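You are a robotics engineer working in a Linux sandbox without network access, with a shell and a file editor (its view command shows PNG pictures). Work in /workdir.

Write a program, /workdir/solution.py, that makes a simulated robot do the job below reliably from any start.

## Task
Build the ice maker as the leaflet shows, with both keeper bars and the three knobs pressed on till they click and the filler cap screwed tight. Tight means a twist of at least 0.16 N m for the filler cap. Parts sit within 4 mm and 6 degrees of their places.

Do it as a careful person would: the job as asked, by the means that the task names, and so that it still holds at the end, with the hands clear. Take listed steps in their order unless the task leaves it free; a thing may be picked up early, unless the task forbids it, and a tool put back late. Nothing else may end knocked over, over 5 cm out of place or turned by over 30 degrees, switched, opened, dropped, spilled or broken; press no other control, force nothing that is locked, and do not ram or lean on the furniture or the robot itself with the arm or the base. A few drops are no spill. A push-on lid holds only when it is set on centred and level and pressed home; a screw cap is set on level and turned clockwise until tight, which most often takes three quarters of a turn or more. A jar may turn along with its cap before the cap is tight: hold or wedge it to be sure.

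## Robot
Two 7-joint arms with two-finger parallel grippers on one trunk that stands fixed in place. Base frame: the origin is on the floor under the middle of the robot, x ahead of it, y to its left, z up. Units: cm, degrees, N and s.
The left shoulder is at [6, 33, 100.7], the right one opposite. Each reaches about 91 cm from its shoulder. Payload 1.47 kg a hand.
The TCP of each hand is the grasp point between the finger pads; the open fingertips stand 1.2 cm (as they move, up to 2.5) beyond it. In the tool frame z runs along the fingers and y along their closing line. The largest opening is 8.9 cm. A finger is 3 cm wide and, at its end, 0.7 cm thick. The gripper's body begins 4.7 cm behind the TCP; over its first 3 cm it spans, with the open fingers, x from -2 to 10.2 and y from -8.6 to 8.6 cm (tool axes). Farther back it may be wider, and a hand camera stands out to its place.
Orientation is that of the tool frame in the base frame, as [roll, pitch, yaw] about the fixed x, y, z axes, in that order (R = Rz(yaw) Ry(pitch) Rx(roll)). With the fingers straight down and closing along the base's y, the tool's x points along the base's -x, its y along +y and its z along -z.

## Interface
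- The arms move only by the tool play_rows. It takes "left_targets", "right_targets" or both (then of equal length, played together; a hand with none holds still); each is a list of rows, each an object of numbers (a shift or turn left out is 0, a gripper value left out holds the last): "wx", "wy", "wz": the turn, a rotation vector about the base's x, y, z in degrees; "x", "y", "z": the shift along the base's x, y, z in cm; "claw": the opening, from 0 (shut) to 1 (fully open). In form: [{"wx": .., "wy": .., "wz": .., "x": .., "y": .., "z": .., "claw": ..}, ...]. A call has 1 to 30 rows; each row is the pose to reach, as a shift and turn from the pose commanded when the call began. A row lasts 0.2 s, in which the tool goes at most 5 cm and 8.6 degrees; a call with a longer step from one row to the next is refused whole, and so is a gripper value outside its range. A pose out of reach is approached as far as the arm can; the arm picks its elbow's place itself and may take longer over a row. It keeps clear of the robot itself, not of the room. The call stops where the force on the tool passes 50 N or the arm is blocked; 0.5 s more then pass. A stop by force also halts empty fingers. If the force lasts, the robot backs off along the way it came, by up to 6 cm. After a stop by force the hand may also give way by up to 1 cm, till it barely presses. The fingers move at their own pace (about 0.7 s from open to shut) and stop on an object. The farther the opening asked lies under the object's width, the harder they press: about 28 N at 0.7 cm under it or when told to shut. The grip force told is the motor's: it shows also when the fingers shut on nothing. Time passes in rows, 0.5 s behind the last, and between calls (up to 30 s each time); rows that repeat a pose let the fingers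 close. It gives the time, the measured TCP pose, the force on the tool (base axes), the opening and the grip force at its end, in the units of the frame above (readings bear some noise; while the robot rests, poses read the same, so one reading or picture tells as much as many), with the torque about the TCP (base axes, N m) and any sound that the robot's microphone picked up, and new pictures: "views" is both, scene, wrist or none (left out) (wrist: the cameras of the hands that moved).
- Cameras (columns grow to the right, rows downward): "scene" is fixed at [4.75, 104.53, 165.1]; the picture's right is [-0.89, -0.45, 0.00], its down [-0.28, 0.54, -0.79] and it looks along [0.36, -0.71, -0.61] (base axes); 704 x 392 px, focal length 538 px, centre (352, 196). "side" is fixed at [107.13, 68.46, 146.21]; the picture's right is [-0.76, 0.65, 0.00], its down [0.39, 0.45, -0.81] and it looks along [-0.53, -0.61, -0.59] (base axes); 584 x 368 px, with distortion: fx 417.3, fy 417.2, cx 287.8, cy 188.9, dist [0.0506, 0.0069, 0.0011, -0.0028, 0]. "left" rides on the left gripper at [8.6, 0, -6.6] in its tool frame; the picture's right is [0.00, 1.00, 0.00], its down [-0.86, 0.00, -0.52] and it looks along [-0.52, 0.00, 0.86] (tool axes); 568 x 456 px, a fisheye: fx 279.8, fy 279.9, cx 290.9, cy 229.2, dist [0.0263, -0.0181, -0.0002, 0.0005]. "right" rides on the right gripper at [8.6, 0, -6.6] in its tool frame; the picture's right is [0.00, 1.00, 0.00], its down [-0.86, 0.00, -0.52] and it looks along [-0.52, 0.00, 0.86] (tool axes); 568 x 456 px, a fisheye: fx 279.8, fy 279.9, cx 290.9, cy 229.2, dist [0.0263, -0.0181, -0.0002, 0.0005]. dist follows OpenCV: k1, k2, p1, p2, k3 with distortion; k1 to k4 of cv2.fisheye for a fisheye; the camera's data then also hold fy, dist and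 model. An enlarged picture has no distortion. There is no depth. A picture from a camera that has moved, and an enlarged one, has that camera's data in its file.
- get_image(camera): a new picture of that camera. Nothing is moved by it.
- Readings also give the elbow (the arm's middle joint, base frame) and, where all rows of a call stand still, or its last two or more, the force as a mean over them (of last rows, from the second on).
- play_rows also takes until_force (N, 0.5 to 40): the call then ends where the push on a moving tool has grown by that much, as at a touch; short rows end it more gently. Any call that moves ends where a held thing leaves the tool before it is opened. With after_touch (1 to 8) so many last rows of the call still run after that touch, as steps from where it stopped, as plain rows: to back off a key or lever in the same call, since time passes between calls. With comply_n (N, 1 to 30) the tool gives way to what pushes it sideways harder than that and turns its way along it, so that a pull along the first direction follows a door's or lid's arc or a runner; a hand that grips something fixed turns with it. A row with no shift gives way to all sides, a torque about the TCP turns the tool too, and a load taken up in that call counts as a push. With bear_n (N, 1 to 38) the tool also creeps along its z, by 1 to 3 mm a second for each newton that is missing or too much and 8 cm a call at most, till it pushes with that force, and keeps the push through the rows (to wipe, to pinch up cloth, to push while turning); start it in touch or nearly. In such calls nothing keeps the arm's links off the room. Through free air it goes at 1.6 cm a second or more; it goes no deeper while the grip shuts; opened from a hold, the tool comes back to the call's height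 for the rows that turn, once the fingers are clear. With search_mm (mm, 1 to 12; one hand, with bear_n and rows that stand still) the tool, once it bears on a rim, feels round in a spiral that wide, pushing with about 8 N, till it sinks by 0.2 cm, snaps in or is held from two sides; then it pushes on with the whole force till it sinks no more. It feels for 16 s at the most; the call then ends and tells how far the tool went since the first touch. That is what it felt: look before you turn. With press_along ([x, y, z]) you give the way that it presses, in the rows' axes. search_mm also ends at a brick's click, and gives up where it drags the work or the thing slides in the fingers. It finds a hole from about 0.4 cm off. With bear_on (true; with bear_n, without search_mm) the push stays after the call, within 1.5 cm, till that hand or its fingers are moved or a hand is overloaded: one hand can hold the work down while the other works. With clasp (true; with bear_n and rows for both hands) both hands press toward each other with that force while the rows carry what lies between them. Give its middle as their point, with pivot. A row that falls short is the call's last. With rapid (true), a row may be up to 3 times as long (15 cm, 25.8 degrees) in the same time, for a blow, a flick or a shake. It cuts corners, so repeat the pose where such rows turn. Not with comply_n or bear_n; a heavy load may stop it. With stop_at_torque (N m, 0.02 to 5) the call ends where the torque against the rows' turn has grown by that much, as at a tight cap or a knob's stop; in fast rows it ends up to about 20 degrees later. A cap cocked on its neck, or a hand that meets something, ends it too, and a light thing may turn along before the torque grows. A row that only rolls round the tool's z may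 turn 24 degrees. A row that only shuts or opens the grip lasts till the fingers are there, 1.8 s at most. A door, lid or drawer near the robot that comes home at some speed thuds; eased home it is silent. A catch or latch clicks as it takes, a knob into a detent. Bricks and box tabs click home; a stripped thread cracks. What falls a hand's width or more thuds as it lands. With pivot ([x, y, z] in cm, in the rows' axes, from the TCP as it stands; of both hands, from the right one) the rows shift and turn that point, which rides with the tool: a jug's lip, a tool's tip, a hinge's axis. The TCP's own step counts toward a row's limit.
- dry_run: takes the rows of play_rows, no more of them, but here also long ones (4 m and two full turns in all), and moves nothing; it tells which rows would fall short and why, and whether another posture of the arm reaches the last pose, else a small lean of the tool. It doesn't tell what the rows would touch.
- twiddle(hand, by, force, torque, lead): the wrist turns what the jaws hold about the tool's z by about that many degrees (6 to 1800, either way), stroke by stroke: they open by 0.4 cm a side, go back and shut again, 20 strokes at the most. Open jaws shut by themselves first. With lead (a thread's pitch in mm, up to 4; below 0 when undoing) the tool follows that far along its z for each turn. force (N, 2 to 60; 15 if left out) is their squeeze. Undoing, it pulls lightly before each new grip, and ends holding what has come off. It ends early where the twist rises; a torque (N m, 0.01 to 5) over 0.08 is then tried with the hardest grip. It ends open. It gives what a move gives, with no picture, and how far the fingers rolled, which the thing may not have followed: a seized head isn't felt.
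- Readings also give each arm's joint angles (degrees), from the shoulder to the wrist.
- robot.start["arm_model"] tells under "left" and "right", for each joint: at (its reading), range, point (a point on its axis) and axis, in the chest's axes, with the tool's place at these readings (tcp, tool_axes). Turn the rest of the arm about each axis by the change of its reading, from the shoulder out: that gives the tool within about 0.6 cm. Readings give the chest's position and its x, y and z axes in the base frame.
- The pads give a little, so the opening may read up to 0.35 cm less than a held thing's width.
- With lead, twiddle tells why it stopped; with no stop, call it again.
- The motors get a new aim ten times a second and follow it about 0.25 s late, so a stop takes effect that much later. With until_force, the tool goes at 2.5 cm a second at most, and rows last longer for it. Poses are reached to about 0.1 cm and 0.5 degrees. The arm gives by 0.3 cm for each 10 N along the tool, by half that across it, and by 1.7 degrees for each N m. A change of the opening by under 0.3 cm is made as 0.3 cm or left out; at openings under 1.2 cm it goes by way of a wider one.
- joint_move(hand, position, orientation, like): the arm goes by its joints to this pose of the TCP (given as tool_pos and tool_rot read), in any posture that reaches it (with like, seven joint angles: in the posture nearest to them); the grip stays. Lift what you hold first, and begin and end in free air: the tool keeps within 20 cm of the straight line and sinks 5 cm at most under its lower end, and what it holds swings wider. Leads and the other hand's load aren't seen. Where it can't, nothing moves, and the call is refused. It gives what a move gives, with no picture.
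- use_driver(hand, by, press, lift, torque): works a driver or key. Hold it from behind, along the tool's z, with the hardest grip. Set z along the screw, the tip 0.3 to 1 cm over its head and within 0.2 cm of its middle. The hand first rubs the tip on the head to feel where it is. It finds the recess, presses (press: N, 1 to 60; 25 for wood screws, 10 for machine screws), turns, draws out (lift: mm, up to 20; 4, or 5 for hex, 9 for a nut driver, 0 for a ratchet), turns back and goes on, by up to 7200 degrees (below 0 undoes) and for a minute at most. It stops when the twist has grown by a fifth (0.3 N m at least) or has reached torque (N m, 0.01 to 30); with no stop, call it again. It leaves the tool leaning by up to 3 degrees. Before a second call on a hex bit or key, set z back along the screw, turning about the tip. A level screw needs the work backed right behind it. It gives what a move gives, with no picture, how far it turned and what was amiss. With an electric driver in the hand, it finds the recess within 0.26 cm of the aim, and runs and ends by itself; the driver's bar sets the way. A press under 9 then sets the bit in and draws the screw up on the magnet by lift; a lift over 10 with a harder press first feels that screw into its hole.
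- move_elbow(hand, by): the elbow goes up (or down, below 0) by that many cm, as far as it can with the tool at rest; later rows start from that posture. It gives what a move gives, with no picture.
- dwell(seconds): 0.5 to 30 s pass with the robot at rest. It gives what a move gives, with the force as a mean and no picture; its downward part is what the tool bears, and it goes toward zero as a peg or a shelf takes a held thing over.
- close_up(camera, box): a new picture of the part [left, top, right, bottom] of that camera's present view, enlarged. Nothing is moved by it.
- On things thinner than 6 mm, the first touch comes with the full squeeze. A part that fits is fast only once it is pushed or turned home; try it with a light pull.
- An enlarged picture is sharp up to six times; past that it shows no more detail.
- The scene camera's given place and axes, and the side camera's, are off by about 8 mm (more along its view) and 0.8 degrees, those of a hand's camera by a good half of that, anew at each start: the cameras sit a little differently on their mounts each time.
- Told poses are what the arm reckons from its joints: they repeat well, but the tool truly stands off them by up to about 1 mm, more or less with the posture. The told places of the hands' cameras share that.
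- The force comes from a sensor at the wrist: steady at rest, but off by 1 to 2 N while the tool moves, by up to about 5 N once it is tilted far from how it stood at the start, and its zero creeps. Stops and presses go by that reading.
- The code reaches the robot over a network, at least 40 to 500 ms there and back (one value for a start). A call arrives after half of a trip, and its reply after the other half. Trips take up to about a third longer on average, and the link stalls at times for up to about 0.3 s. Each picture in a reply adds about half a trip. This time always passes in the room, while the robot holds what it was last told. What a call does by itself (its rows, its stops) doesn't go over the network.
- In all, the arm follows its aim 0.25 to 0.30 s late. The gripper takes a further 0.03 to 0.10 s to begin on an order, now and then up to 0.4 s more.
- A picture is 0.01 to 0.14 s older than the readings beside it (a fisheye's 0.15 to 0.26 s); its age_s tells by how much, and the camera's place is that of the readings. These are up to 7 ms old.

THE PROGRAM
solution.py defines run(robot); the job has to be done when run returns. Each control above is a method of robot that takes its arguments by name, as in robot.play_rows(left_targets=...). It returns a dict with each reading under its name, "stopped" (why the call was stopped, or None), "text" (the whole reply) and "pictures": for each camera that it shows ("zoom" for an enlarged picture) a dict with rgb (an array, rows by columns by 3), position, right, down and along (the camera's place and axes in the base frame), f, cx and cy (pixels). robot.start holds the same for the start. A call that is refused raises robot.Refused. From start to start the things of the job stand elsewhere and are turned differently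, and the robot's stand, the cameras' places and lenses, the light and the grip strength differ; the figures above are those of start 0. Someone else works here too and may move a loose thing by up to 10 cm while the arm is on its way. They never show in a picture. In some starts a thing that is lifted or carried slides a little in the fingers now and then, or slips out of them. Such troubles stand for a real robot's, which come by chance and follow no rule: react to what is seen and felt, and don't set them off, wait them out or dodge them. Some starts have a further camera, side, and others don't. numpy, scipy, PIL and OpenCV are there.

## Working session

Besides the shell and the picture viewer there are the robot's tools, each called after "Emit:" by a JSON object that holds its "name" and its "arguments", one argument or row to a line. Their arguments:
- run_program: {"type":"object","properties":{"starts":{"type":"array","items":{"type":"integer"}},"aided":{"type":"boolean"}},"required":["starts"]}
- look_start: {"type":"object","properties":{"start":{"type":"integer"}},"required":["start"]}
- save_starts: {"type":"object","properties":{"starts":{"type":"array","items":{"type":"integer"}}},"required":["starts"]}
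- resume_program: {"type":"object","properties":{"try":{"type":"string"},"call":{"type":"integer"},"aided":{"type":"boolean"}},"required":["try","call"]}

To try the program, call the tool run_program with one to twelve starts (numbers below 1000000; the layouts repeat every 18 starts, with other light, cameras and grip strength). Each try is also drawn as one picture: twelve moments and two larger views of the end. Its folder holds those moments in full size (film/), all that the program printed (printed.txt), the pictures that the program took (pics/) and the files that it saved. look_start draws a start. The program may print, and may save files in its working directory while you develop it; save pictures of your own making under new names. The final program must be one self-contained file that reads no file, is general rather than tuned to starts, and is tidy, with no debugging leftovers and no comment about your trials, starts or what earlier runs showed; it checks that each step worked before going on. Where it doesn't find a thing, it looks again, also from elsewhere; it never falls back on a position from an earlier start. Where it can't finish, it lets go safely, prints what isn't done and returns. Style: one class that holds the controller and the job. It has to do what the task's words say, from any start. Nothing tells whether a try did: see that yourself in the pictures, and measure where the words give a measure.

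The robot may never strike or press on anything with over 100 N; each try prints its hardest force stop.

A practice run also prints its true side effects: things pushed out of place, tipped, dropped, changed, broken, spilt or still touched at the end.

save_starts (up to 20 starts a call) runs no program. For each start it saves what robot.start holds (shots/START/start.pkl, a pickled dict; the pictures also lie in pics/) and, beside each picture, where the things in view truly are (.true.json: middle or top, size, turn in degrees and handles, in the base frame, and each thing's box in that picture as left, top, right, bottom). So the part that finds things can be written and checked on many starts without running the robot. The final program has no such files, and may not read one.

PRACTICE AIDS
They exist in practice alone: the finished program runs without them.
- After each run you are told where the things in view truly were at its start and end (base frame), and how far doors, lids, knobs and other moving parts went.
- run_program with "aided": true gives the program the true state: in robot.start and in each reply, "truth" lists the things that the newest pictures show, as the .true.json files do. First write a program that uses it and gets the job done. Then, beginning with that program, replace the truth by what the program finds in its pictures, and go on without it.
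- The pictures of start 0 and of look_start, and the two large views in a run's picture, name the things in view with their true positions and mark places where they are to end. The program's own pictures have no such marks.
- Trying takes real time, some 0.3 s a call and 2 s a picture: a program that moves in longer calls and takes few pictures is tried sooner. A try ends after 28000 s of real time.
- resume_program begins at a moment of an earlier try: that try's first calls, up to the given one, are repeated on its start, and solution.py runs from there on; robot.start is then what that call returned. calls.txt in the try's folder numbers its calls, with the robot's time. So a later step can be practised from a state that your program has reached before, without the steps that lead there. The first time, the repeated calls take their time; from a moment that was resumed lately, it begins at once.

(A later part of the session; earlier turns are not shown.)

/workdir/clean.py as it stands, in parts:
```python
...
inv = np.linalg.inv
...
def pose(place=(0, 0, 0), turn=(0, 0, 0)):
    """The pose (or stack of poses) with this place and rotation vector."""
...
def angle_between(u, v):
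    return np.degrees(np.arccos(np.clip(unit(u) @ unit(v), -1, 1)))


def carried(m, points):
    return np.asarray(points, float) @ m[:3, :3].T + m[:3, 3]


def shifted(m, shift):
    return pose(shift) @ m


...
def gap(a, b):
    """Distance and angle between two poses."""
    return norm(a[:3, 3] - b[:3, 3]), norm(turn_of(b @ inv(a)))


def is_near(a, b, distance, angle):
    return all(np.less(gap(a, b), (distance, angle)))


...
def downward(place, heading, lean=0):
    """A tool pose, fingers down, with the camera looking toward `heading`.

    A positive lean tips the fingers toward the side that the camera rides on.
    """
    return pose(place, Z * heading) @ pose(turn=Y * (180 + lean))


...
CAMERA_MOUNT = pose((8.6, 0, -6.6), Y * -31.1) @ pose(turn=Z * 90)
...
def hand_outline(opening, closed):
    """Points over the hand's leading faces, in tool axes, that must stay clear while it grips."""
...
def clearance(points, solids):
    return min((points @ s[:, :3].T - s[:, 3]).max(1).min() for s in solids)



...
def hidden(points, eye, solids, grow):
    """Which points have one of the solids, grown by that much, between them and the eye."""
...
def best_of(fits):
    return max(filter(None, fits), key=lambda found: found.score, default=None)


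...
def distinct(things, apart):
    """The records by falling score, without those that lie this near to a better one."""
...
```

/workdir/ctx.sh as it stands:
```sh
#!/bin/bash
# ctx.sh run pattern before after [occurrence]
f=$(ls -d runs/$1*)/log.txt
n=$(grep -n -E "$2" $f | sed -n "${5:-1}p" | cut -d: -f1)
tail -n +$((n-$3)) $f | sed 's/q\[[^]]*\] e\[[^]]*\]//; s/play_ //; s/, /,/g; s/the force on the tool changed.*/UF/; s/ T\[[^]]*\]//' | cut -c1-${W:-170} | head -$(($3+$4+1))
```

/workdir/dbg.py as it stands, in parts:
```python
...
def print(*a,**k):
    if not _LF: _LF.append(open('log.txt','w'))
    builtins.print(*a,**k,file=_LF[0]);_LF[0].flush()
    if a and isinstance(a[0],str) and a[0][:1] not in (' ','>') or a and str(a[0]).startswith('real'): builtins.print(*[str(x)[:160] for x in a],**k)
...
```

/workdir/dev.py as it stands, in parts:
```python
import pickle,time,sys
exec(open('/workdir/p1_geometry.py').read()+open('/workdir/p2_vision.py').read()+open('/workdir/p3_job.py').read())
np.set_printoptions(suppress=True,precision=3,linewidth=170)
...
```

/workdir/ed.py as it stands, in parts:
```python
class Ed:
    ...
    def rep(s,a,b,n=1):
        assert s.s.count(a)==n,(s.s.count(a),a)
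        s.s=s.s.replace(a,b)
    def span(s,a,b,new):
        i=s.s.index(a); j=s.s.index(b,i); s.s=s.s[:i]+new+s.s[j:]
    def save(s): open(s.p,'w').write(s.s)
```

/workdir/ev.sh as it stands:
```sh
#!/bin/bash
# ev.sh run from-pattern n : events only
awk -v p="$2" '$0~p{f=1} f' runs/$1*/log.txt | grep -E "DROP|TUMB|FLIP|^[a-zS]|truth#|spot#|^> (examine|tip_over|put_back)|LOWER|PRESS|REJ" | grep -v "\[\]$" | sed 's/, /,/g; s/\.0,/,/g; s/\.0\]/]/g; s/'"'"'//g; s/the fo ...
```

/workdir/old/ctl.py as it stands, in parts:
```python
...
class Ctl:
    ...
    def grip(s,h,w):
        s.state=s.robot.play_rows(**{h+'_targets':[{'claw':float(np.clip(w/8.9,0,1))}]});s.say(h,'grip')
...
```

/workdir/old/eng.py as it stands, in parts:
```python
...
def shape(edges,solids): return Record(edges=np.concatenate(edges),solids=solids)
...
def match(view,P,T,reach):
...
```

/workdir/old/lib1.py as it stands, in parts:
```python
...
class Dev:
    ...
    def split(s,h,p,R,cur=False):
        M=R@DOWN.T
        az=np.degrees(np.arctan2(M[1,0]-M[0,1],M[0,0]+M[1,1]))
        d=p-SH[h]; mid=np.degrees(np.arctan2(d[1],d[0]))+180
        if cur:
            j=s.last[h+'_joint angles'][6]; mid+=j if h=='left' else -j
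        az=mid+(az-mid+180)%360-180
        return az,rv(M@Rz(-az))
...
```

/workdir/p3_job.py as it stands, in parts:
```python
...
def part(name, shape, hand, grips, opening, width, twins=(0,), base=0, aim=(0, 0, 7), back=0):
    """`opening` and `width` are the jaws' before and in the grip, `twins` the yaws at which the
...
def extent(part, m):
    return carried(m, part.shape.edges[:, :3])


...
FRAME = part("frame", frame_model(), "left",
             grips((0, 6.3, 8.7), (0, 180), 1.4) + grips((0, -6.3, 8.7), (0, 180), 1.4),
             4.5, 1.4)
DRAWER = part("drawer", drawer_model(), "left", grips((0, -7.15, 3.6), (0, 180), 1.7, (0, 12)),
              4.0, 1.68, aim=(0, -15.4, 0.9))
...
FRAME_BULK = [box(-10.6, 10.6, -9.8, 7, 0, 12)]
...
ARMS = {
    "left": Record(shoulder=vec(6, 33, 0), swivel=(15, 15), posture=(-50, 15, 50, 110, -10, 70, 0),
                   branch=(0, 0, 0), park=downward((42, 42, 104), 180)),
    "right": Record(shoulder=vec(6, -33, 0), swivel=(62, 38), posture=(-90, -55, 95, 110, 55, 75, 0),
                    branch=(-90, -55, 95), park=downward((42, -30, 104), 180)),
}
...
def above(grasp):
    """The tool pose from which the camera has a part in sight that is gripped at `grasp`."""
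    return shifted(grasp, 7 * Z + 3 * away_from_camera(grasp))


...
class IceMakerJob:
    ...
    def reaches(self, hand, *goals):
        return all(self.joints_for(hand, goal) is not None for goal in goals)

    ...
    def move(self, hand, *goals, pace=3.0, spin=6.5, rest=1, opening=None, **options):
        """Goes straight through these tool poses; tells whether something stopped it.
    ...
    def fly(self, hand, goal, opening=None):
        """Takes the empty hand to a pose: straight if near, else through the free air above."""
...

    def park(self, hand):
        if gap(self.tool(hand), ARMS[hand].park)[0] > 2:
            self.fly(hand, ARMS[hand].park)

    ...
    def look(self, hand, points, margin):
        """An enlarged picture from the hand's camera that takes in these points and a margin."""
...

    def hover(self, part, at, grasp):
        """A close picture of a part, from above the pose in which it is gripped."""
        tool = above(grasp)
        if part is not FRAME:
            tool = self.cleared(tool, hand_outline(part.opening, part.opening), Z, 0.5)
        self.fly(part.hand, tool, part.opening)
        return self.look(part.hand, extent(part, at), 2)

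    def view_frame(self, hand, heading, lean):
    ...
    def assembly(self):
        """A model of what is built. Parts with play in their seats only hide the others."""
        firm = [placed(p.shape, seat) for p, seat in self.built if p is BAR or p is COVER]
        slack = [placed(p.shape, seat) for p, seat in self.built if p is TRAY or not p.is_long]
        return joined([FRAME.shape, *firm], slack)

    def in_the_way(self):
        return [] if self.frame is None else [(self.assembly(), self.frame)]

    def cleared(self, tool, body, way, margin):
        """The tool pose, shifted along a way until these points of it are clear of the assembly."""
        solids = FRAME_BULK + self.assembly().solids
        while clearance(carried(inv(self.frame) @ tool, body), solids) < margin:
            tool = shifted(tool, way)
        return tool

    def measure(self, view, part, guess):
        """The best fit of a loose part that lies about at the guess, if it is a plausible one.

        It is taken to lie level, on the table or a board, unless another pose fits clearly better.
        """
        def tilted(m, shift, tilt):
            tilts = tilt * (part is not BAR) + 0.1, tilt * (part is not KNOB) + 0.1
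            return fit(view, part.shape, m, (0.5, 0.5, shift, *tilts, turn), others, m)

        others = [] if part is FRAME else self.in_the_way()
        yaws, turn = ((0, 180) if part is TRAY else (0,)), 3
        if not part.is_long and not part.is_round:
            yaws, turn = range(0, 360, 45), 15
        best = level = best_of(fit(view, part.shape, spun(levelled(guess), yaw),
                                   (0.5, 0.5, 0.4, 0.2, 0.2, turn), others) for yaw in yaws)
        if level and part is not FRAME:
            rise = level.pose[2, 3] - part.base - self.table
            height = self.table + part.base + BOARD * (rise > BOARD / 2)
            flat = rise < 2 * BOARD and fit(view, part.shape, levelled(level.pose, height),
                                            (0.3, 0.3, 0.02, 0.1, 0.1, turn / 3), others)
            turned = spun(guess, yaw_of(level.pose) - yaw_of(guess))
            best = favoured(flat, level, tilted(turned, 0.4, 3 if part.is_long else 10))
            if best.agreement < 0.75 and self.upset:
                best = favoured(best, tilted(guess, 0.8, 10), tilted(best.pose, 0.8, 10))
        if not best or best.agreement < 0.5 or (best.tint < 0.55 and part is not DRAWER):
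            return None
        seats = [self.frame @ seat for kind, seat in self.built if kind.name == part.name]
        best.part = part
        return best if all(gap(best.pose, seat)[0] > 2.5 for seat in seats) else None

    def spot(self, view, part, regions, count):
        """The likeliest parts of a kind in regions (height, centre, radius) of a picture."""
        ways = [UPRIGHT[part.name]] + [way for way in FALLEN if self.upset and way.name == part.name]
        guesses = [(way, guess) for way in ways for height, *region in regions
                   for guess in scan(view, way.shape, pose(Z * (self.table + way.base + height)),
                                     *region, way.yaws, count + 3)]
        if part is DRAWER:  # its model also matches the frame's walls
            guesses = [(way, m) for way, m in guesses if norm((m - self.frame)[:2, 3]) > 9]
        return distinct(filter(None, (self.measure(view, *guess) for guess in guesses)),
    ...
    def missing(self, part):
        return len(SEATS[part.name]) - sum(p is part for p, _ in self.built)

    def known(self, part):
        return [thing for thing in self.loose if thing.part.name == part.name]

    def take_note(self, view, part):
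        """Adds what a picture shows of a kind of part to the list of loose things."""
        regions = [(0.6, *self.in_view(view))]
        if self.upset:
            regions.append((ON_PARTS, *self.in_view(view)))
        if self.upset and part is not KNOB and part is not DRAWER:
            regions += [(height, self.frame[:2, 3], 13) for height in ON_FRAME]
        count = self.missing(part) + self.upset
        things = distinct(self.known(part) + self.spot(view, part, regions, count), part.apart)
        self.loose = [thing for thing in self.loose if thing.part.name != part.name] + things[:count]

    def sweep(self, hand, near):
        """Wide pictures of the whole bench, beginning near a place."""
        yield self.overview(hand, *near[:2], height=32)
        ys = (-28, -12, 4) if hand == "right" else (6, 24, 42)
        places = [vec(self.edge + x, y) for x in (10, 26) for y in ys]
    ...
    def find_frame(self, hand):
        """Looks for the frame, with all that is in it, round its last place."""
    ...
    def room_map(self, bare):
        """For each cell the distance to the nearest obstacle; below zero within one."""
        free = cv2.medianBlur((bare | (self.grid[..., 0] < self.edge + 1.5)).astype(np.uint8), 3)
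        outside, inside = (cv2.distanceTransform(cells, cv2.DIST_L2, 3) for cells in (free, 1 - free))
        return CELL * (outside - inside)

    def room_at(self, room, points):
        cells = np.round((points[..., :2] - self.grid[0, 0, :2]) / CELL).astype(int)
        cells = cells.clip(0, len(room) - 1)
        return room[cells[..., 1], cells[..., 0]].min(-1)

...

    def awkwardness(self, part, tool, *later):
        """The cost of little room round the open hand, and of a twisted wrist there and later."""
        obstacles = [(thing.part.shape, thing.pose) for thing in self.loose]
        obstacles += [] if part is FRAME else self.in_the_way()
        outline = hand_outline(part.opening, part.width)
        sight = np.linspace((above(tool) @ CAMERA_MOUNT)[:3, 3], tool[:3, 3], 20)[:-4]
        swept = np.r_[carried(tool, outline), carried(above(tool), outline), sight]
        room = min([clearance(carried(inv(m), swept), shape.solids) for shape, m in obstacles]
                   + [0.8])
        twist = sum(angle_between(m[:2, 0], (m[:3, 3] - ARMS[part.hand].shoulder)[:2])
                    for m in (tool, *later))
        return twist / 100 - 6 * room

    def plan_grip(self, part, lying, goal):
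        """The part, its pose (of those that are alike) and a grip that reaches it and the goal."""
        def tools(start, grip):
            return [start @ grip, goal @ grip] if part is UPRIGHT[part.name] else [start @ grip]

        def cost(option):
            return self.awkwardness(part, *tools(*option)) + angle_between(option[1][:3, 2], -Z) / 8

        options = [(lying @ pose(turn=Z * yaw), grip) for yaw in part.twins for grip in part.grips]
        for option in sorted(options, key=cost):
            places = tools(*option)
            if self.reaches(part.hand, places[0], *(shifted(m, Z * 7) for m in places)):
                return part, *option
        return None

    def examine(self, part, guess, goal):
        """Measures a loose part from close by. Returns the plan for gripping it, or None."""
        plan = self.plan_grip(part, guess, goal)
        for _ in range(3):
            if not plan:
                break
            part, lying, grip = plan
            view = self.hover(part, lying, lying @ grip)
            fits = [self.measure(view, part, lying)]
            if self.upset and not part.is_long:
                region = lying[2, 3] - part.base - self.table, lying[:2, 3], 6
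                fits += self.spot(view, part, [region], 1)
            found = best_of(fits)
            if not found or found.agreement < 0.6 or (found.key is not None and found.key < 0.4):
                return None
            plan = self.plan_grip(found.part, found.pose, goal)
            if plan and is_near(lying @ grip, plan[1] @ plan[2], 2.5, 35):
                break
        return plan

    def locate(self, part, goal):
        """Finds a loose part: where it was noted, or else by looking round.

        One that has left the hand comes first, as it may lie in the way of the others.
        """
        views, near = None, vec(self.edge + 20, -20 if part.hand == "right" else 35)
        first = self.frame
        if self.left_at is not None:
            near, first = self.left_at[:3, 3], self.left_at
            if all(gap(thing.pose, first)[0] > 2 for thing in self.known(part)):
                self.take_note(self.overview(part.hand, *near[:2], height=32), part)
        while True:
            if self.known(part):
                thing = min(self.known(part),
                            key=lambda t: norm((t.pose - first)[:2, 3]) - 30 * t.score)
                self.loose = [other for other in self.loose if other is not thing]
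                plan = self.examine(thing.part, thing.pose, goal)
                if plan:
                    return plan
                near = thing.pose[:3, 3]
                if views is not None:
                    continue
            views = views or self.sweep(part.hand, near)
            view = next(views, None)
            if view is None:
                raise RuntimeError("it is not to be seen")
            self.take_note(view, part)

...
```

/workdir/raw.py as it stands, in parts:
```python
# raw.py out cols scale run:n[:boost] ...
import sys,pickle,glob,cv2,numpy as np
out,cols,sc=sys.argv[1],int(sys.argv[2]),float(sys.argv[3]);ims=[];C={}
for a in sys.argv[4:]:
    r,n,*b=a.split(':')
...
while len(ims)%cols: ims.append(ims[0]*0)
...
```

View /workdir/v/a.png

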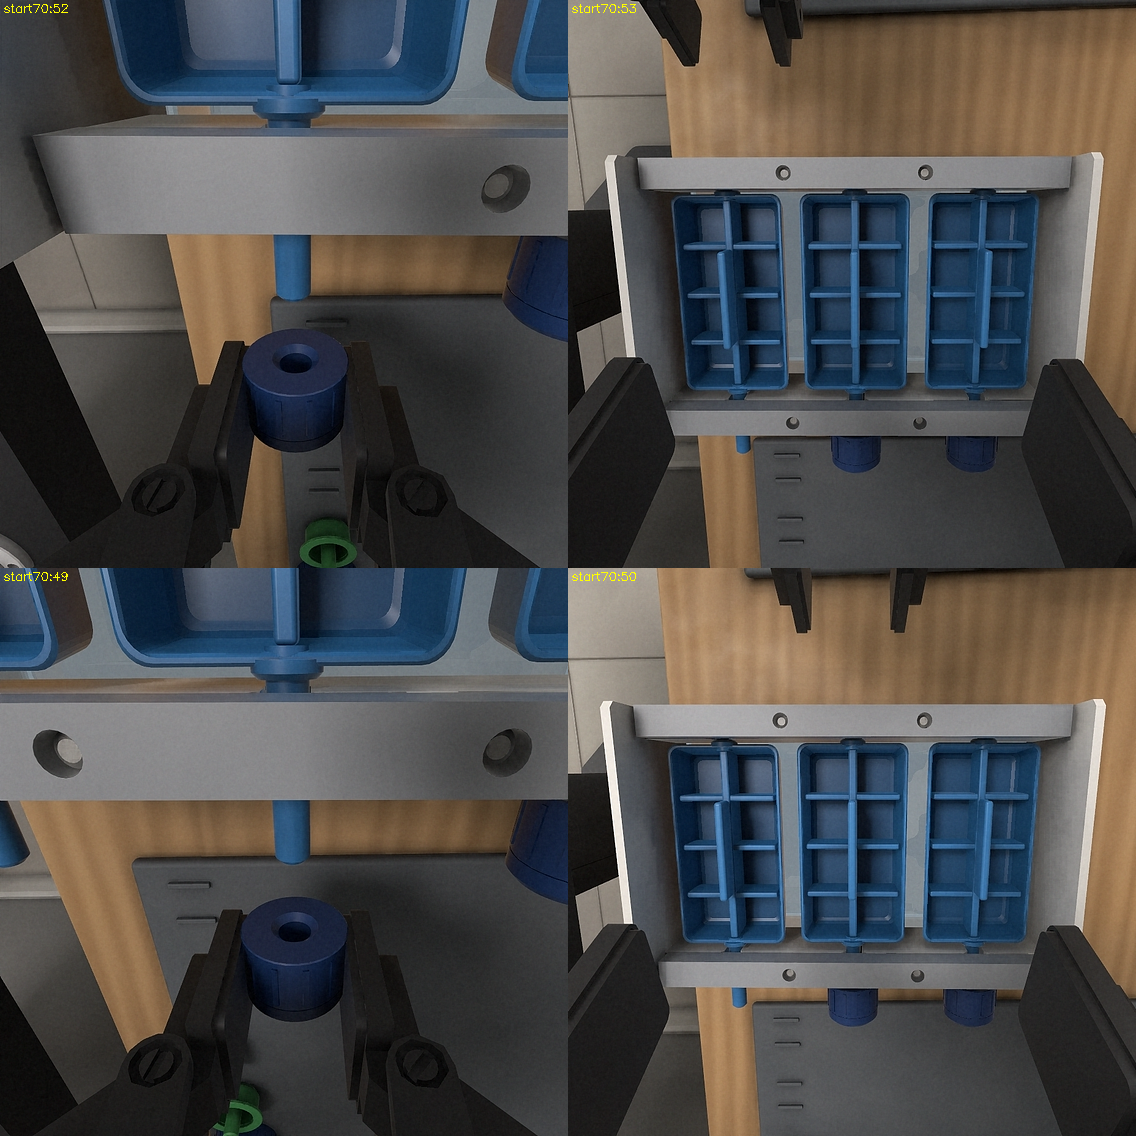

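```bash
cd /workdir && awk '/PRESS False/{f=1} f' runs/022_start70/log.txt | grep -v "fit#" | sed 's/q\[[^]]*\] e\[[^]]*\]//; s/play_ //; s/, /,/g; s/the force on the tool changed.*/UF/; s/ T\[[^]]*\]//' | grep -v "truth#" | cut -c1-170 | sed -n 8,125p
```

```text
> recover 
   c376 r [41.84,3.69,96.26] [-180.0,-20.2,89.1] F[0.7,-1.0,-0.1] w8.89  t747  
> find_frame 
   c377 l [36.02,18.05,97.97] [180.0,19.8,89.1] F[-0.4,-0.1,-0.2] w3.95  t748  
   c378 joint l [41.99,41.99,104.02] [-180.0,0.1,-0.2] F[0.1,0.3,-0.4] w3.95  t752  
   c379 l [41.99,42.01,104.02] [179.9,0.1,0.0] F[-0.2,0.0,-0.1] w3.95  t753  
   c380 r [41.82,3.71,98.05] [-180.0,-20.2,89.1] F[0.5,-1.3,0.2] w8.89  t754  
   c381 joint r [36.0,3.98,97.91] [-179.7,-20.2,0.0] F[0.0,2.0,-0.7] w8.89  t757  
   c382 r [36.09,3.92,96.86] [179.6,-19.7,0.3] F[-0.1,1.7,-0.6] w8.89  t758  
> bring knob [-6.6,-8.7,8.3,0]
> examine knob [34.8,-3.8,83.8,2] [35.1,-8.2,82.3,-1]
   c384 r [36.07,3.94,97.98] [179.6,-19.8,0.3] F[-0.2,1.7,-0.8] w8.89  t761  
   c385 joint r [34.85,-7.13,97.99] [-179.8,5.0,91.7] F[0.3,0.0,0.3] w8.89  t764  
   c386 r [34.89,-6.97,92.31] [-179.8,5.0,91.7] F[-0.3,-0.1,0.7] w4.21  t765  
  spot#55 []
   c388 r [34.88,-7.04,98.01] [-179.9,5.0,91.7] F[-0.2,-0.1,0.3] w4.21  t774  
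   c389 joint r [28.97,-3.78,98.0] [180.0,-19.9,0.2] F[-0.1,1.3,-0.9] w4.21  t777  
   c390 r [28.98,-3.86,96.83] [-180.0,-19.9,-0.1] F[-0.2,1.5,-0.9] w8.84  t778  
  spot#56 [('knobUp',[35.6,-4.5,75.9],0,1.09),('knob',[43.4,-4.4,78.1],69,0.89)]
> examine knob [35.6,-4.5,75.9,0] [35.1,-8.2,82.3,-1]
   c392 r [28.96,-3.8,97.94] [-180.0,-19.9,-0.1] F[-0.1,1.7,-1.0] w8.84  t785  
   c393 joint r [37.43,-5.57,97.9] [179.9,24.7,150.0] F[-0.4,2.5,-1.2] w8.84  t789  
   c394 r [37.36,-5.59,89.81] [-179.9,25.3,149.9] F[-0.8,2.5,-0.9] w4.73  t790  
  spot#57 []
> examine knob [43.4,-4.4,78.1,69] [35.1,-8.2,82.3,-1]
   c396 r [37.41,-5.65,98.0] [179.9,25.3,149.9] F[-0.7,2.7,-0.9] w4.73  t795  
   c397 joint r [46.76,-5.68,97.97] [179.4,-5.2,159.0] F[0.3,-0.6,0.1] w4.73  t797  
   c398 r [46.69,-5.65,89.56] [179.4,-5.1,159.0] F[0.2,-0.8,0.5] w4.24  t799  
  spot#58 []
   c400 r [46.67,-5.61,98.03] [179.3,-5.0,159.0] F[0.1,-0.6,0.4] w4.24  t803  
   c401 joint r [42.69,-8.27,97.95] [-179.9,0.1,88.2] F[0.1,0.0,0.3] w4.24  t805  
   c402 r [42.74,-8.33,86.67] [180.0,0.0,88.3] F[-0.2,-0.7,0.4] w4.24  t807  
  spot#59 []
   c404 r [42.71,-8.3,97.9] [179.8,0.0,88.3] F[0.1,-0.4,0.2] w4.24  t809  
   c405 joint r [32.7,4.01,100.85] [-179.9,-20.1,-0.2] F[-0.1,1.6,-1.2] w4.24  t812  
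   c406 r [32.72,4.03,100.72] [-179.9,-20.0,-0.1] F[-0.6,1.7,-1.0] w8.89  t814  
  spot#60 []
   c408 joint r [32.71,-12.04,100.77] [-179.8,-19.9,0.1] F[-0.4,1.7,-0.7] w8.89  t818  
   c409 r [32.69,-11.93,100.87] [-180.0,-19.8,0.1] F[-0.3,1.5,-1.2] w8.89  t819  
  spot#61 [('knobUp',[35.6,-4.5,75.8],0,1.17),('knobUp',[40.8,-2.9,75.1],0,0.88)]
> examine knob [35.6,-4.5,75.8,0] [35.1,-8.2,82.3,-1]
   c411 joint r [33.89,-3.99,97.91] [-172.2,35.0,-25.9] F[0.2,-3.3,0.8] w8.89  t833  
   c412 r [33.7,-3.86,89.58] [-172.2,34.4,-26.3] F[0.3,-3.4,0.9] w4.63  t834  
  spot#62 [('knobUp',[35.6,-4.6,75.1],0,1.15)]
   c414 r [33.7,-3.87,97.96] [-172.2,34.3,-26.4] F[0.7,-3.1,0.3] w4.63  t840  
   c415 joint r [35.56,-6.73,97.98] [180.0,24.9,89.6] F[-1.1,0.9,-0.1] w4.63  t843  
   c416 r [35.56,-6.64,87.98] [179.8,25.1,89.3] F[-1.1,1.0,0.2] w4.63  t844  
  spot#63 []
> examine knob [40.8,-2.9,75.1,0] [35.1,-8.2,82.3,-1]
   c418 r [40.79,-5.06,90.0] [-179.8,25.2,90.0] F[-1.3,1.1,-0.1] w4.63  t846  
  spot#64 []
   c420 r [40.77,-5.04,98.02] [-179.9,25.1,90.0] F[-1.1,0.9,-0.3] w4.63  t849  
   c421 joint r [48.65,4.06,100.83] [-179.9,-19.8,-0.1] F[-0.1,1.5,-0.8] w4.63  t851  
   c422 r [48.72,3.9,100.81] [-179.9,-20.1,-0.1] F[-0.3,1.9,-1.1] w8.89  t853  
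  spot#65 [('knob',[47.2,-6.3,78.1],5,0.91),('knob',[38.4,-6.8,76.0],1,0.85)]
> examine knob [38.4,-6.8,76.0,1] [35.1,-8.2,82.3,-1]
   c424 joint r [38.48,-11.2,97.96] [179.8,-25.0,91.0] F[0.6,-1.3,-0.4] w8.89  t859  
   c425 r [38.52,-11.2,84.93] [-179.7,-24.9,90.8] F[0.8,-1.3,0.1] w4.16  t861  
  spot#66 [('knob',[35.9,-4.6,75.4],-79,0.97)]
   c427 r [38.53,-11.24,97.95] [-179.9,-24.8,90.8] F[0.6,-1.5,-0.1] w4.16  t869  
   c428 joint r [32.64,-5.21,97.97] [179.8,0.3,11.0] F[0.4,-0.3,0.2] w4.16  t872  
   c429 r [32.56,-5.22,88.9] [-179.7,-0.4,10.6] F[0.0,0.0,0.6] w4.16  t873  
  spot#67 [('knobUp',[35.6,-4.6,75.1],0,1.23)]
   c431 r [32.56,-5.23,97.98] [-179.7,-0.6,10.6] F[0.1,-0.6,0.1] w4.16  t881  
   c432 joint r [35.64,-6.69,97.93] [-179.8,25.0,90.1] F[-0.9,0.8,0.6] w4.16  t883  
   c433 r [35.61,-6.68,90.08] [179.8,25.0,89.9] F[-1.2,0.9,0.6] w4.68  t885  
  spot#68 []
> examine knob [47.2,-6.3,78.1,5] [35.1,-8.2,82.3,-1]
   c435 r [35.63,-6.65,97.94] [179.7,24.9,89.9] F[-0.9,1.1,0.2] w4.68  t886  
   c436 joint r [47.58,-10.7,97.89] [-179.7,-25.1,95.3] F[0.9,-1.5,0.1] w4.68  t888  
   c437 r [47.62,-10.73,87.15] [179.8,-25.1,95.5] F[1.0,-1.3,0.2] w4.16  t890  
  spot#69 []
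   c439 r [47.55,-8.0,86.96] [179.7,1.2,89.2] F[0.0,-0.7,0.4] w4.16  t897  
  spot#70 [('knob',[47.4,-6.1,78.4],-136,0.76)]
   c441 r [47.56,-8.06,97.91] [179.7,1.1,89.2] F[-0.1,-0.1,0.5] w4.16  t900  
   c442 joint r [45.06,-3.68,97.96] [179.9,0.1,-45.8] F[0.3,-0.4,0.3] w4.16  t904  
   c443 r [44.99,-3.64,88.87] [-179.9,-0.1,-46.1] F[0.1,0.0,0.6] w4.16  t906  
  spot#71 []
   c445 r [47.41,-3.87,85.46] [-179.9,0.2,-45.8] F[1.4,-1.9,3.2] w4.45  t910  
   c446 r [47.43,-3.67,85.14] [-179.6,0.1,-45.9] F[-0.5,-0.8,3.3] w4.45  t912 {'until_force': 5} ["stopped in row 1 (right hand): UF
knob: the fingers met something
> recover 
   c447 r [47.32,-3.72,85.13] [-179.9,-0.3,-45.8] F[-1.0,-0.9,2.8] w6.11  t913  
   c448 r [47.27,-3.8,85.24] [-179.9,0.4,-45.9] F[0.2,-1.4,2.9] w6.11  t914  
> find_frame 
   c449 r [47.23,-3.78,97.94] [-179.9,0.4,-45.9] F[-0.1,-0.7,0.1] w5.95  t915  
   c450 joint r [36.05,3.95,97.96] [179.8,-20.2,0.2] F[-0.1,1.6,-0.7] w5.95  t917  
   c451 r [36.05,3.99,96.8] [-179.6,-19.9,-0.3] F[-0.3,1.6,-0.9] w8.89  t918  
> bring knob [-6.6,-8.7,8.3,0]
   c453 r [36.1,3.96,98.02] [-179.7,-20.0,-0.2] F[-0.2,1.4,-1.4] w8.89  t921  
   c454 joint r [29.21,-5.05,97.94] [-179.7,-20.2,0.0] F[0.3,1.4,-1.3] w8.89  t922  
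   c455 r [29.26,-5.04,96.87] [179.6,-19.7,0.2] F[-0.1,1.6,-0.6] w8.89  t923  
  spot#73 [('knobUp',[35.5,-4.9,75.9],0,1.11),('knobDown',[40.7,-3.9,75.9],0,0.84)]
> examine knob [35.5,-4.9,75.9,0] [35.1,-8.7,82.3,-2]
   c457 r [29.3,-5.05,97.96] [179.6,-19.7,0.2] F[-0.2,1.1,-0.9] w8.89  t931  
   c458 joint r [37.27,-6.02,97.93] [-180.0,24.8,150.0] F[-0.7,1.8,-0.7] w8.89  t935  
   c459 r [37.25,-6.01,89.81] [179.9,25.1,149.8] F[-0.7,2.0,-0.7] w4.68  t936  
  spot#74 [('knob',[39.0,-7.0,76.6],70,0.81)]
   c461 r [42.28,-8.19,89.14] [179.9,0.1,160.0] F[0.2,-0.7,0.7] w4.21  t942  
  spot#75 [('knob',[41.2,-3.6,76.2],179,1.08)]
   c463 r [42.23,-8.15,98.03] [179.8,0.2,160.1] F[0.0,-0.5,0.3] w4.21  t951  
   c464 joint r [41.16,-6.15,97.92] [179.8,-0.1,88.5] F[0.1,-0.5,0.7] w4.21  t953  
   c465 r [41.08,-6.17,89.73] [-179.8,-0.1,88.7] F[0.1,-0.6,0.5] w4.21  t955  
  spot#76 []
   c467 r [40.99,-6.2,98.01] [-180.0,-0.1,88.7] F[0.0,-0.8,0.5] w4.21  t957  
   c468 joint r [29.64,-4.99,97.95] [-179.7,-19.9,-0.1] F[-0.3,1.0,-0.7] w4.21  t960  
   c469 r [29.64,-4.95,96.83] [179.6,-19.9,0.2] F[0.0,1.2,-0.7] w8.84  t962  
  spot#77 [('knobUp',[35.4,-4.9,75.9],0,1.08),('knob',[43.5,-5.1,78.2],47,0.68)]
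> examine knob [35.4,-4.9,75.9,0] [35.1,-8.7,82.3,-2]
   c471 r [29.63,-4.96,98.01] [179.6,-20.0,0.2] F[-0.2,1.3,-0.8] w8.84  t970  
   c472 joint r [37.3,-6.0,97.96] [180.0,25.1,149.9] F[-0.8,2.1,-1.0] w8.84  t974  
   c473 r [37.24,-5.97,89.75] [-179.8,24.8,150.2] F[-0.8,1.8,-0.7] w4.73  t975  
  spot#78 [('knob',[38.9,-6.8,76.7],68,0.8)]
   c475 r [42.1,-8.16,89.32] [179.9,0.4,157.7] F[0.3,-1.0,0.5] w4.24  t980  
  spot#79 [('knob',[41.2,-3.5,76.2],179,1.08)]
   c477 r [42.06,-8.17,97.92] [179.8,0.1,157.7] F[0.0,-0.6,0.4] w4.24  t989  
   c478 joint r [41.19,-6.17,97.99] [179.9,0.1,88.4] F[0.1,-0.8,0.7] w4.24  t991  
   c479 r [41.09,-6.2,89.64] [-179.8,-0.2,88.6] F[0.1,-0.9,0.5] w4.24  t992  
```

```bash
cd /workdir && python raw.py v/a.png 3 0.7 022_start70:56:b 022_start70:57:b 022_start70:62:b 022_start70:63:b 022_start70:68:b 022_start70:75:b; grep -E "REJ|fit#(57|63|68) " runs/022_start70/log.txt | grep -E "#(57|63|68) " | cut -c1-200
```

```text
(no output)
```

View /workdir/v/a.png

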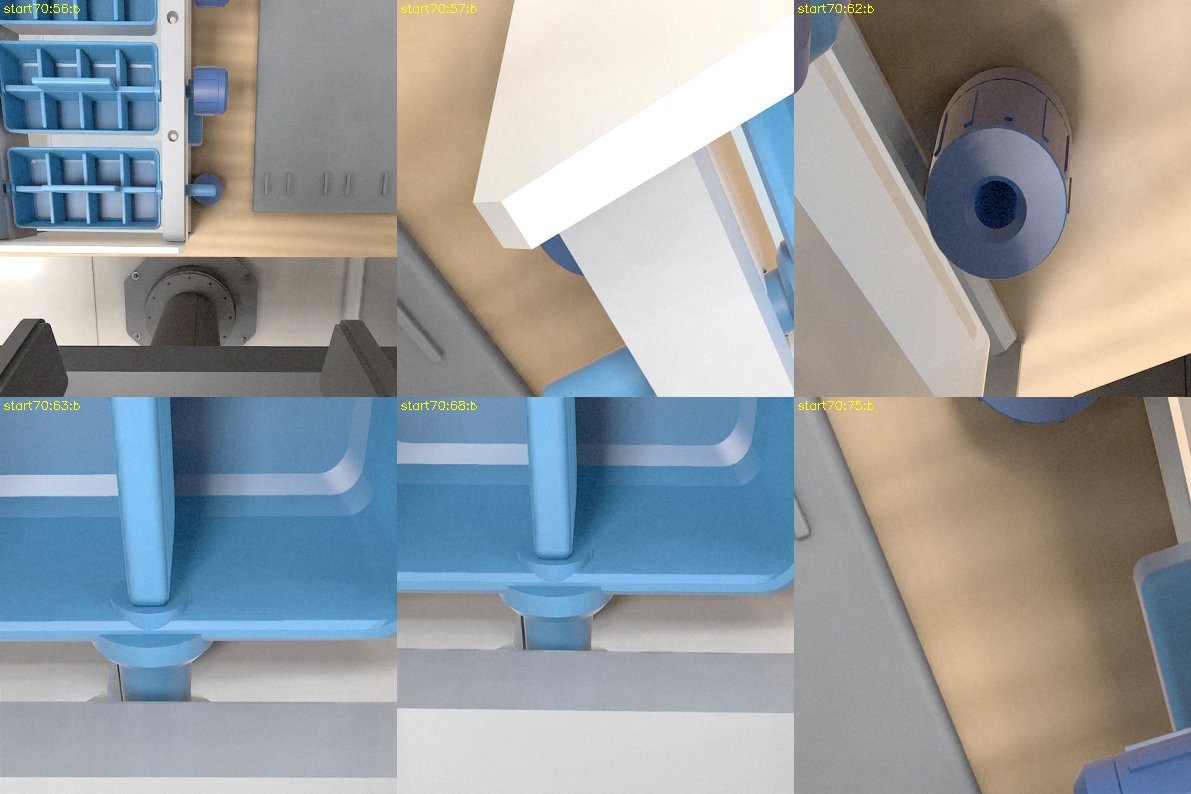

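```bash
cd /workdir && cat > sc.py <<'E'
import re,sys,glob,collections
S=collections.defaultdict(list)
for run in sys.argv[1:]:
  for d in sorted(glob.glob('runs/%s*'%run)):
    L=open(d+'/log.txt').read().split('\n');cur=None
    for i,l in enumerate(L):
        if l.startswith('> examine'): cur=[]
        elif l.startswith('>'): cur=None
        elif cur is not None:
            m=re.match(r'    fit#(\d+) (.*?) at .* a([\d.]+) n(\d+) t([-\d.]+) k(\S+) s([-\d.]+)',l)
            if m: cur.append((int(m[1]),float(m[7]),m[2],float(m[3]),int(m[4])))
            if "'until_force': 5" in l and cur:
                b=max(c for c in cur if c[0]==cur[-1][0]);ok=not any(x[:1].isalpha() for x in L[i+1:i+4] if 'missed' in x or 'met some' in x)
                S[b[2]].append((b[1],b[3],b[4],d[5:].replace('start','')+':%d'%b[0],ok));cur=None
for k,v in S.items():
    v.sort();print(k,len(v),'median',v[len(v)//2][0],v[:4])
E
python sc.py 019 020 021 022; W=200 ./ctx.sh 022_start67 "slipped out" 12 3 | grep -v truth; ./ev.sh 022_start67 "slipped out" 22 tray; W=200 ./ctx.sh 022_start67 "met something" 9 3 | grep -v truth
```

```text
frame 52 median 1.17 [(1.06, 0.77, 605, '021_57:4', True), (1.09, 0.81, 605, '020_39:4', True), (1.1, 0.85, 599, '020_44:4', True), (1.11, 0.83, 612, '021_57:12', True)]
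drawer 26 median 1.18 [(1.06, 0.7, 662, '020_39:11', True), (1.07, 0.7, 675, '022_61:10', True), (1.07, 0.71, 666, '020_43:10', True), (1.1, 0.76, 585, '019_30:9', True)]
tray 82 median 1.29 [(0.99, 0.68, 285, '021_56:30', True), (1.07, 0.92, 73, '022_67:32', False), (1.08, 0.87, 99, '021_55:43', True), (1.09, 0.87, 116, '021_56:25', False)]
keeper bar 54 median 1.36 [(0.87, 0.89, 18, '021_55:76', True), (0.99, 0.94, 32, '021_55:73', True), (1.07, 0.91, 64, '021_55:67', True), (1.29, 0.93, 273, '021_58:70', True)]
knob 82 median 1.25 [(0.71, 0.83, 23, '022_70:71', False), (0.83, 0.95, 19, '022_70:92', False), (0.84, 0.71, 77, '021_58:112', False), (0.86, 0.93, 15, '021_56:63', False)]
cover 28 median 1.33 [(0.88, 0.65, 215, '021_57:65', False), (0.89, 0.65, 108, '021_57:82', False), (0.92, 0.64, 120, '021_57:72', False), (0.92, 0.74, 108, '021_57:79', True)]
strainer 34 median 1.24 [(1.15, 0.86, 149, '020_44:48', True), (1.15, 0.87, 149, '022_71:53', True), (1.15, 0.87, 150, '020_42:52', True), (1.16, 0.87, 152, '020_38:45', True)]
filler cap 23 median 1.19 [(1.15, 0.93, 124, '019_30:59', True), (1.15, 0.95, 113, '021_58:125', True), (1.15, 0.96, 113, '021_58:139', True), (1.16, 0.94, 112, '019_27:51', True)]
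strainer73 1 median 1.21 [(1.21, 0.89, 174, '021_55:103', True)]
strainer141 1 median 1.15 [(1.15, 0.85, 110, '021_55:105', True)]
filler capSide 6 median 1.14 [(0.81, 0.68, 79, '021_55:140', False), (0.89, 0.77, 73, '021_55:130', False), (0.91, 0.79, 66, '021_55:120', False), (1.14, 0.98, 138, '021_58:130', True)]
knobUp 3 median 1.22 [(1.12, 0.88, 56, '021_56:76', False), (1.22, 1.0, 47, '022_70:113', False), (1.25, 0.98, 94, '021_56:53', True)]
filler capOver 3 median 1.12 [(1.12, 0.98, 108, '021_58:132', True), (1.12, 0.99, 108, '021_58:128', True), (1.13, 0.95, 107, '021_56:105', True)]
knobDown 1 median 0.84 [(0.84, 0.83, 58, '021_58:107', False)]
   c133 r [41.9,5.13,92.31] [-179.9,-0.2,90.0] F[-0.2,0.3,-1.3] w0.41  t264  
   c134 r [41.89,5.1,92.42] [180.0,-0.2,90.6] F[-0.5,0.3,-1.0] w0.41  t265  
> aim [0.0,0.0,6.6,0]
   c135 r [41.9,5.16,91.37] [179.9,0.5,90.1] F[-0.3,0.2,-1.0] w0.41  t266 {'until_force': 6} 
    fit#24 tray at [41.84,4.99,86.35] [-3.2,1.0,-0.4] moved [-0.05,-0.09,-0.19] [-2.8,1.1,-0.4] a0.60 n233 t1.00 kNone s0.72
    fit#24 tray at [41.93,5.07,85.94] [-0.0,-0.2,0.3] moved [0.05,-0.01,-0.61] [0.5,-0.1,0.2] a0.84 n235 t1.00 kNone s1.07
    fit#24 tray at [41.93,5.07,85.93] [-0.0,-0.2,0.3] moved [0.05,-0.01,-0.61] [0.5,-0.1,0.3] a0.85 n235 t1.00 kNone s1.11
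  HELD [-0.04,0.02,5.44] [-127.2,-126.9,0.6]
    fit#24 asm at [41.89,5.08,74.0] [0.1,0.0,0.2] moved [-0.01,-0.02,-0.0] [0.1,0.0,0.1] a0.93 n529 t0.85 kNone s1.16
   c137 r [41.89,5.19,88.2] [179.9,0.5,90.0] F[-0.2,0.0,-0.9] w0.41  t268  
   c138 r [41.81,5.21,87.06] [180.0,0.5,90.1] F[-0.4,0.2,-0.8] w0.00  t270 {'until_force': 4} ['stopped in row 5 (right hand): the held thing left the tool; the commanded pose is now the measured one'
tray: it slipped out
> recover 
   c139 r [41.8,5.23,87.08] [179.9,0.5,90.1] F[-0.7,-0.1,-0.7] w1.48  t271  
   c140 r [41.91,5.13,91.4] [179.9,0.4,90.1] F[-0.4,0.0,-0.8] w1.48  t273  
tray: it slipped out
  spot#26 [(tray,[42,5.1,80.5],0,1.23),(tray,[48.9,2.8,79.7],-179,1.05),(traySideA,[44.2,0.3,79.1],0,0.96)]
> examine tray [42,5.1,80.5,0] [41.9,5.1,86.6,0]
    truth#27 [(frame,[42,5,80],0,0),(drawer,[42,4.3,76.7],0,0),(tray,[48.6,3.9,82.3],0,90),(tray,[42,3.9,82.3],0,90)]
    truth#28 [(frame,[42,5,80],0,0),(tray,[42,3.9,88.4],0,90)]
  LOWER rest -0.01 rel [0.04,0.08,6.54]
    truth#29 [(frame,[42,5.1,80],0,0),(drawer,[42,4.3,76.7],0,0),(tray,[48.6,3.9,82.3],0,90),(tray,[42,4,82.3],0,90)]
> examine tray [48.9,2.8,79.7,-179] [35.3,5.1,86.6,0]
    truth#30 [(tray,[48.6,3.9,82.3],0,90),(tray,[42,4,82.3],0,90)]
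    REJECTED    fit#30 tray at [48.63,3.3,79.88] [-3.4,0.3,179.6] moved [-0.29,0.47,0.22] [-2.8,-1,-1.1] a0.89 n103 t1.00 kNone s1.10
  spot#31 [(tray,[49.2,6.6,77],0,1.15),(traySideB,[39.3,4.8,78.2],90,1.1)]
> examine tray [49.2,6.6,77,0] [35.3,5.1,86.6,0]
    truth#32 [(tray,[48.6,3.9,82.3],0,90)]
tray: the fingers met something
> examine tray [59.4,-31.7,74.8,-90] [35.8,5.1,86.6,0]
    truth#34 [(tray,[58.1,-31.8,76.5],-90,90)]
    truth#35 [(tray,[35.8,3.9,88.4],0,90)]
  LOWER rest -0.02 rel [-6.53,0.05,6.53]
    truth#36 [(tray,[42.4,4,82.3],0,90),(tray,[35.8,4,82.3],0,90)]
> examine keeper bar [46.6,-23,74.8,90] [42.3,11.4,86.8,0]
    truth#38 [(tray,[42.4,4,82.3],0,90),(bar,[42.4,8.8,87.2],180,0)]
  LOWER rest 0.07 rel [-0.02,6.33,9.27]
  spot#31 [('tray',[49.2,6.6,77.0],0,1.15),('traySideB',[39.3,4.8,78.2],90,1.1)]
> examine tray [49.2,6.6,77.0,0] [35.3,5.1,86.6,0]
   c173 r [43.07,2.87,97.97] [179.8,-20.0,-0.1] F[-0.6,0.1,-0.5] w8.88  t385  
   c174 joint r [49.17,3.56,98.05] [179.9,-0.3,90.0] F[0.0,0.2,-0.8] w8.88  t388  
   c175 r [49.13,3.46,89.72] [180.0,-0.2,89.9] F[-0.1,0.4,-0.9] w2.48  t390  
    fit#32 tray at [49.12,5.27,77.02] [0.0,0.0,-0.0] moved [-0.04,-1.29,0.03] [-0.3,0.1,0.1] a0.92 n73 t1.00 kNone s1.07
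   c177 r [49.11,5.33,86.81] [180.0,-0.2,89.9] F[0.2,0.2,-0.5] w2.48  t391  
   c178 r [49.08,5.34,85.29] [180.0,-0.2,89.9] F[0.2,0.3,0.1] w2.48  t393 {'until_force': 5} ["stopped in row 1 (right hand): UF
tray: the fingers met something
> recover 
   c179 r [49.13,5.3,85.25] [180.0,-0.2,90.0] F[0.2,0.4,-0.7] w3.96  t394  
   c180 r [49.13,5.21,86.82] [180.0,-0.2,89.9] F[0.1,0.4,-0.7] w3.96  t396  
```

```bash
cd /workdir && cat > /tmp/e1.py <<'E'
from ed import Ed
e=Ed('p3_job.py')
e.rep('''    def hover(self, part, at, grasp):
        """A close picture of a part, from above the pose in which it is gripped."""
        tool = above(grasp)
        if part is not FRAME:
            tool = self.cleared(tool, hand_outline(part.opening, part.opening), Z, 0.5)
        self.fly(part.hand, tool, part.opening)
        return self.look(part.hand, extent(part, at), 2)
''','''    def hover(self, part, at, grasp):
        """A close picture of a part, from above the pose in which it is gripped."""
        self.approach(part, above(grasp))
        return self.look(part.hand, extent(part, at), 2)
''')
e.rep('''    def park(self, hand):
''','''    def approach(self, part, tool):
        """Takes the hand, opened for a part, to a pose or as near above it as the frame allows."""
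        if part is not FRAME:
            tool = self.cleared(tool, hand_outline(part.opening, part.opening), Z, 0.5)
        self.fly(part.hand, tool, part.opening)

    def park(self, hand):
''')
e.rep('''        seats = [self.frame @ seat for kind, seat in self.built if kind.name == part.name]
        best.part = part
        return best if all(gap(best.pose, seat)[0] > 2.5 for seat in seats) else None
''','''        best.part = part
        return None if others and self.is_built_in(view, best) else best

    def is_built_in(self, view, found):
        """Whether a find lies in a filled seat or behind the assembly, and so is no loose part."""
        seats = [self.frame @ seat for kind, seat in self.built if kind.name == found.part.name]
        back = inv(self.frame)
        behind = hidden(carried(back @ found.pose, found.part.shape.marks),
                        carried(back, view.camera[:3, 3]), self.assembly().solids, 0.05)
        return behind.mean() > 0.6 or any(gap(found.pose, seat)[0] < 2.5 for seat in seats)
''')
e.rep('''        count = self.missing(part) + self.upset
        things = distinct(self.known(part) + self.spot(view, part, regions, count), part.apart)
        self.loose = [thing for thing in self.loose if thing.part.name != part.name] + things[:count]
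''','''        count = self.missing(part) + self.upset
        self.loose += self.spot(view, part, regions, count)
        self.keep_best(part, count)

    def keep_best(self, part, count):
        best = distinct(self.known(part), part.apart)[:count]
        self.loose = [thing for thing in self.loose if thing.part.name != part.name] + best
''')
e.span('''    def awkwardness(self, part, tool, *later):''','''    def plan_grip(self''','''    def elbow_room(self, part, tool, obstacles):
        """How far the open hand and its camera's sight stay from these (model, pose) in a grip."""
        outline = hand_outline(part.opening, part.width)
        sight = np.linspace((above(tool) @ CAMERA_MOUNT)[:3, 3], tool[:3, 3], 20)[:-4]
        swept = np.r_[carried(tool, outline), carried(above(tool), outline), sight]
        return min([clearance(carried(inv(m), swept), shape.solids) for shape, m in obstacles]
                   + [0.8])

    def awkwardness(self, part, tool, *later):
        """The cost of little room round the open hand, and of a twisted wrist there and later."""
        obstacles = [(thing.part.shape, thing.pose) for thing in self.loose]
        obstacles += [] if part is FRAME else self.in_the_way()
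        twist = sum(angle_between(m[:2, 0], (m[:3, 3] - ARMS[part.hand].shoulder)[:2])
                    for m in (tool, *later))
        return twist / 100 - 6 * self.elbow_room(part, tool, obstacles)

''')
e.save()
E
cat ed.py
```

```text
class Ed:
    def __init__(s,p): s.p=p; s.s=open(p).read()
    def rep(s,a,b,n=1):
        assert s.s.count(a)==n,(s.s.count(a),a)
        s.s=s.s.replace(a,b)
    def span(s,a,b,new):
        i=s.s.index(a); j=s.s.index(b,i); s.s=s.s[:i]+new+s.s[j:]
    def save(s): open(s.p,'w').write(s.s)
```

```bash
cd /workdir && python /tmp/e1.py 2>/dev/null || PYTHONPATH=/workdir python /tmp/e1.py; cat > /tmp/e2.py <<'E'
from ed import Ed
e=Ed('p3_job.py')
e.span('''    def examine(self, part, guess, goal):''','''    def locate(self''','''    def hemmed_in(self, part, lying, grip):
        """Whether a part lies beside the frame, and too near it to be gripped."""
        x, y, z = abs(inv(self.frame) @ lying)[:3, 3]
        return part is not FRAME and part is not DRAWER and z < 7 and (x > 10.6 or y > 7) \\
            and self.elbow_room(part, lying @ grip, self.in_the_way()) < 0.2

    def shove_frame(self, hand, points):
        """Pushes the frame away from these points, with fingers that pass between the knobs."""
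        room, shoves = self.room_map(self.bare), []
        for heading, half in ((0, 10.6), (90, 7), (180, 10.6), (270, 7)):
            way = pose(turn=Z * heading)[:3, 0]
            touch = downward(9.6 * Z - (half + 1.5) * way, heading)
            start = self.frame @ pose(-2 * way) @ touch
            for distance in (4, 7, 10, 13):
                goal = self.frame @ pose(distance * way)
                freed = min(9, clearance(carried(inv(goal), points), FRAME_BULK))
                overlap = -min(0, self.room_at(room, carried(goal, FOOTPRINT)))
                if goal[0, 3] > self.edge + 10 and self.reaches(hand, start, goal @ touch) \\
                        and self.reaches("right", goal @ downward((6.6, 0, 18), 270)):
                    shoves.append((freed - 0.7 * overlap - distance / 10, start, goal @ touch))
        if shoves:
            _, start, end = max(shoves, key=lambda shove: shove[0])
            self.fly(hand, shifted(start, 8 * Z), 5.8)
            if not self.move(hand, start, until_force=5):
                self.move(hand, end, pace=0.5, until_force=10)
            self.move(hand, self.tool(hand) @ pose(1.5 * X))
            self.find_frame(hand)

    def examine(self, part, guess, goal):
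        """Measures a loose part from close by. Returns the plan for gripping it, or None."""
        plan = self.plan_grip(part, guess, goal)
        for _ in range(4):
            if not plan:
                break
            part, lying, grip = plan
            if self.hemmed_in(*plan):
                self.shove_frame(part.hand, extent(part, lying))
            view = self.hover(part, lying, lying @ grip)
            fits = [self.measure(view, part, lying)]
            if self.upset and not part.is_long:
                region = lying[2, 3] - part.base - self.table, lying[:2, 3], 6
                fits += self.spot(view, part, [region], 1)
            found = best_of(fits)
            if not found or found.score < 0.9 or (found.key is not None and found.key < 0.4):
                return None
            plan = self.plan_grip(found.part, found.pose, goal)
            if plan and is_near(lying @ grip, plan[1] @ plan[2], 2.5, 35):
                break
        return plan

''')
e.save()
E
grep -n "rectangle(-10.6" p3_job.py
```

```text
540:            under = self.room_at(now, places[:, None] + carried(spin, rectangle(-10.6, 10.6, -7, 7)))
884:            swept = [carried(between(self.frame, goal, share), rectangle(-10.6, 10.6, -8, 7))
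```

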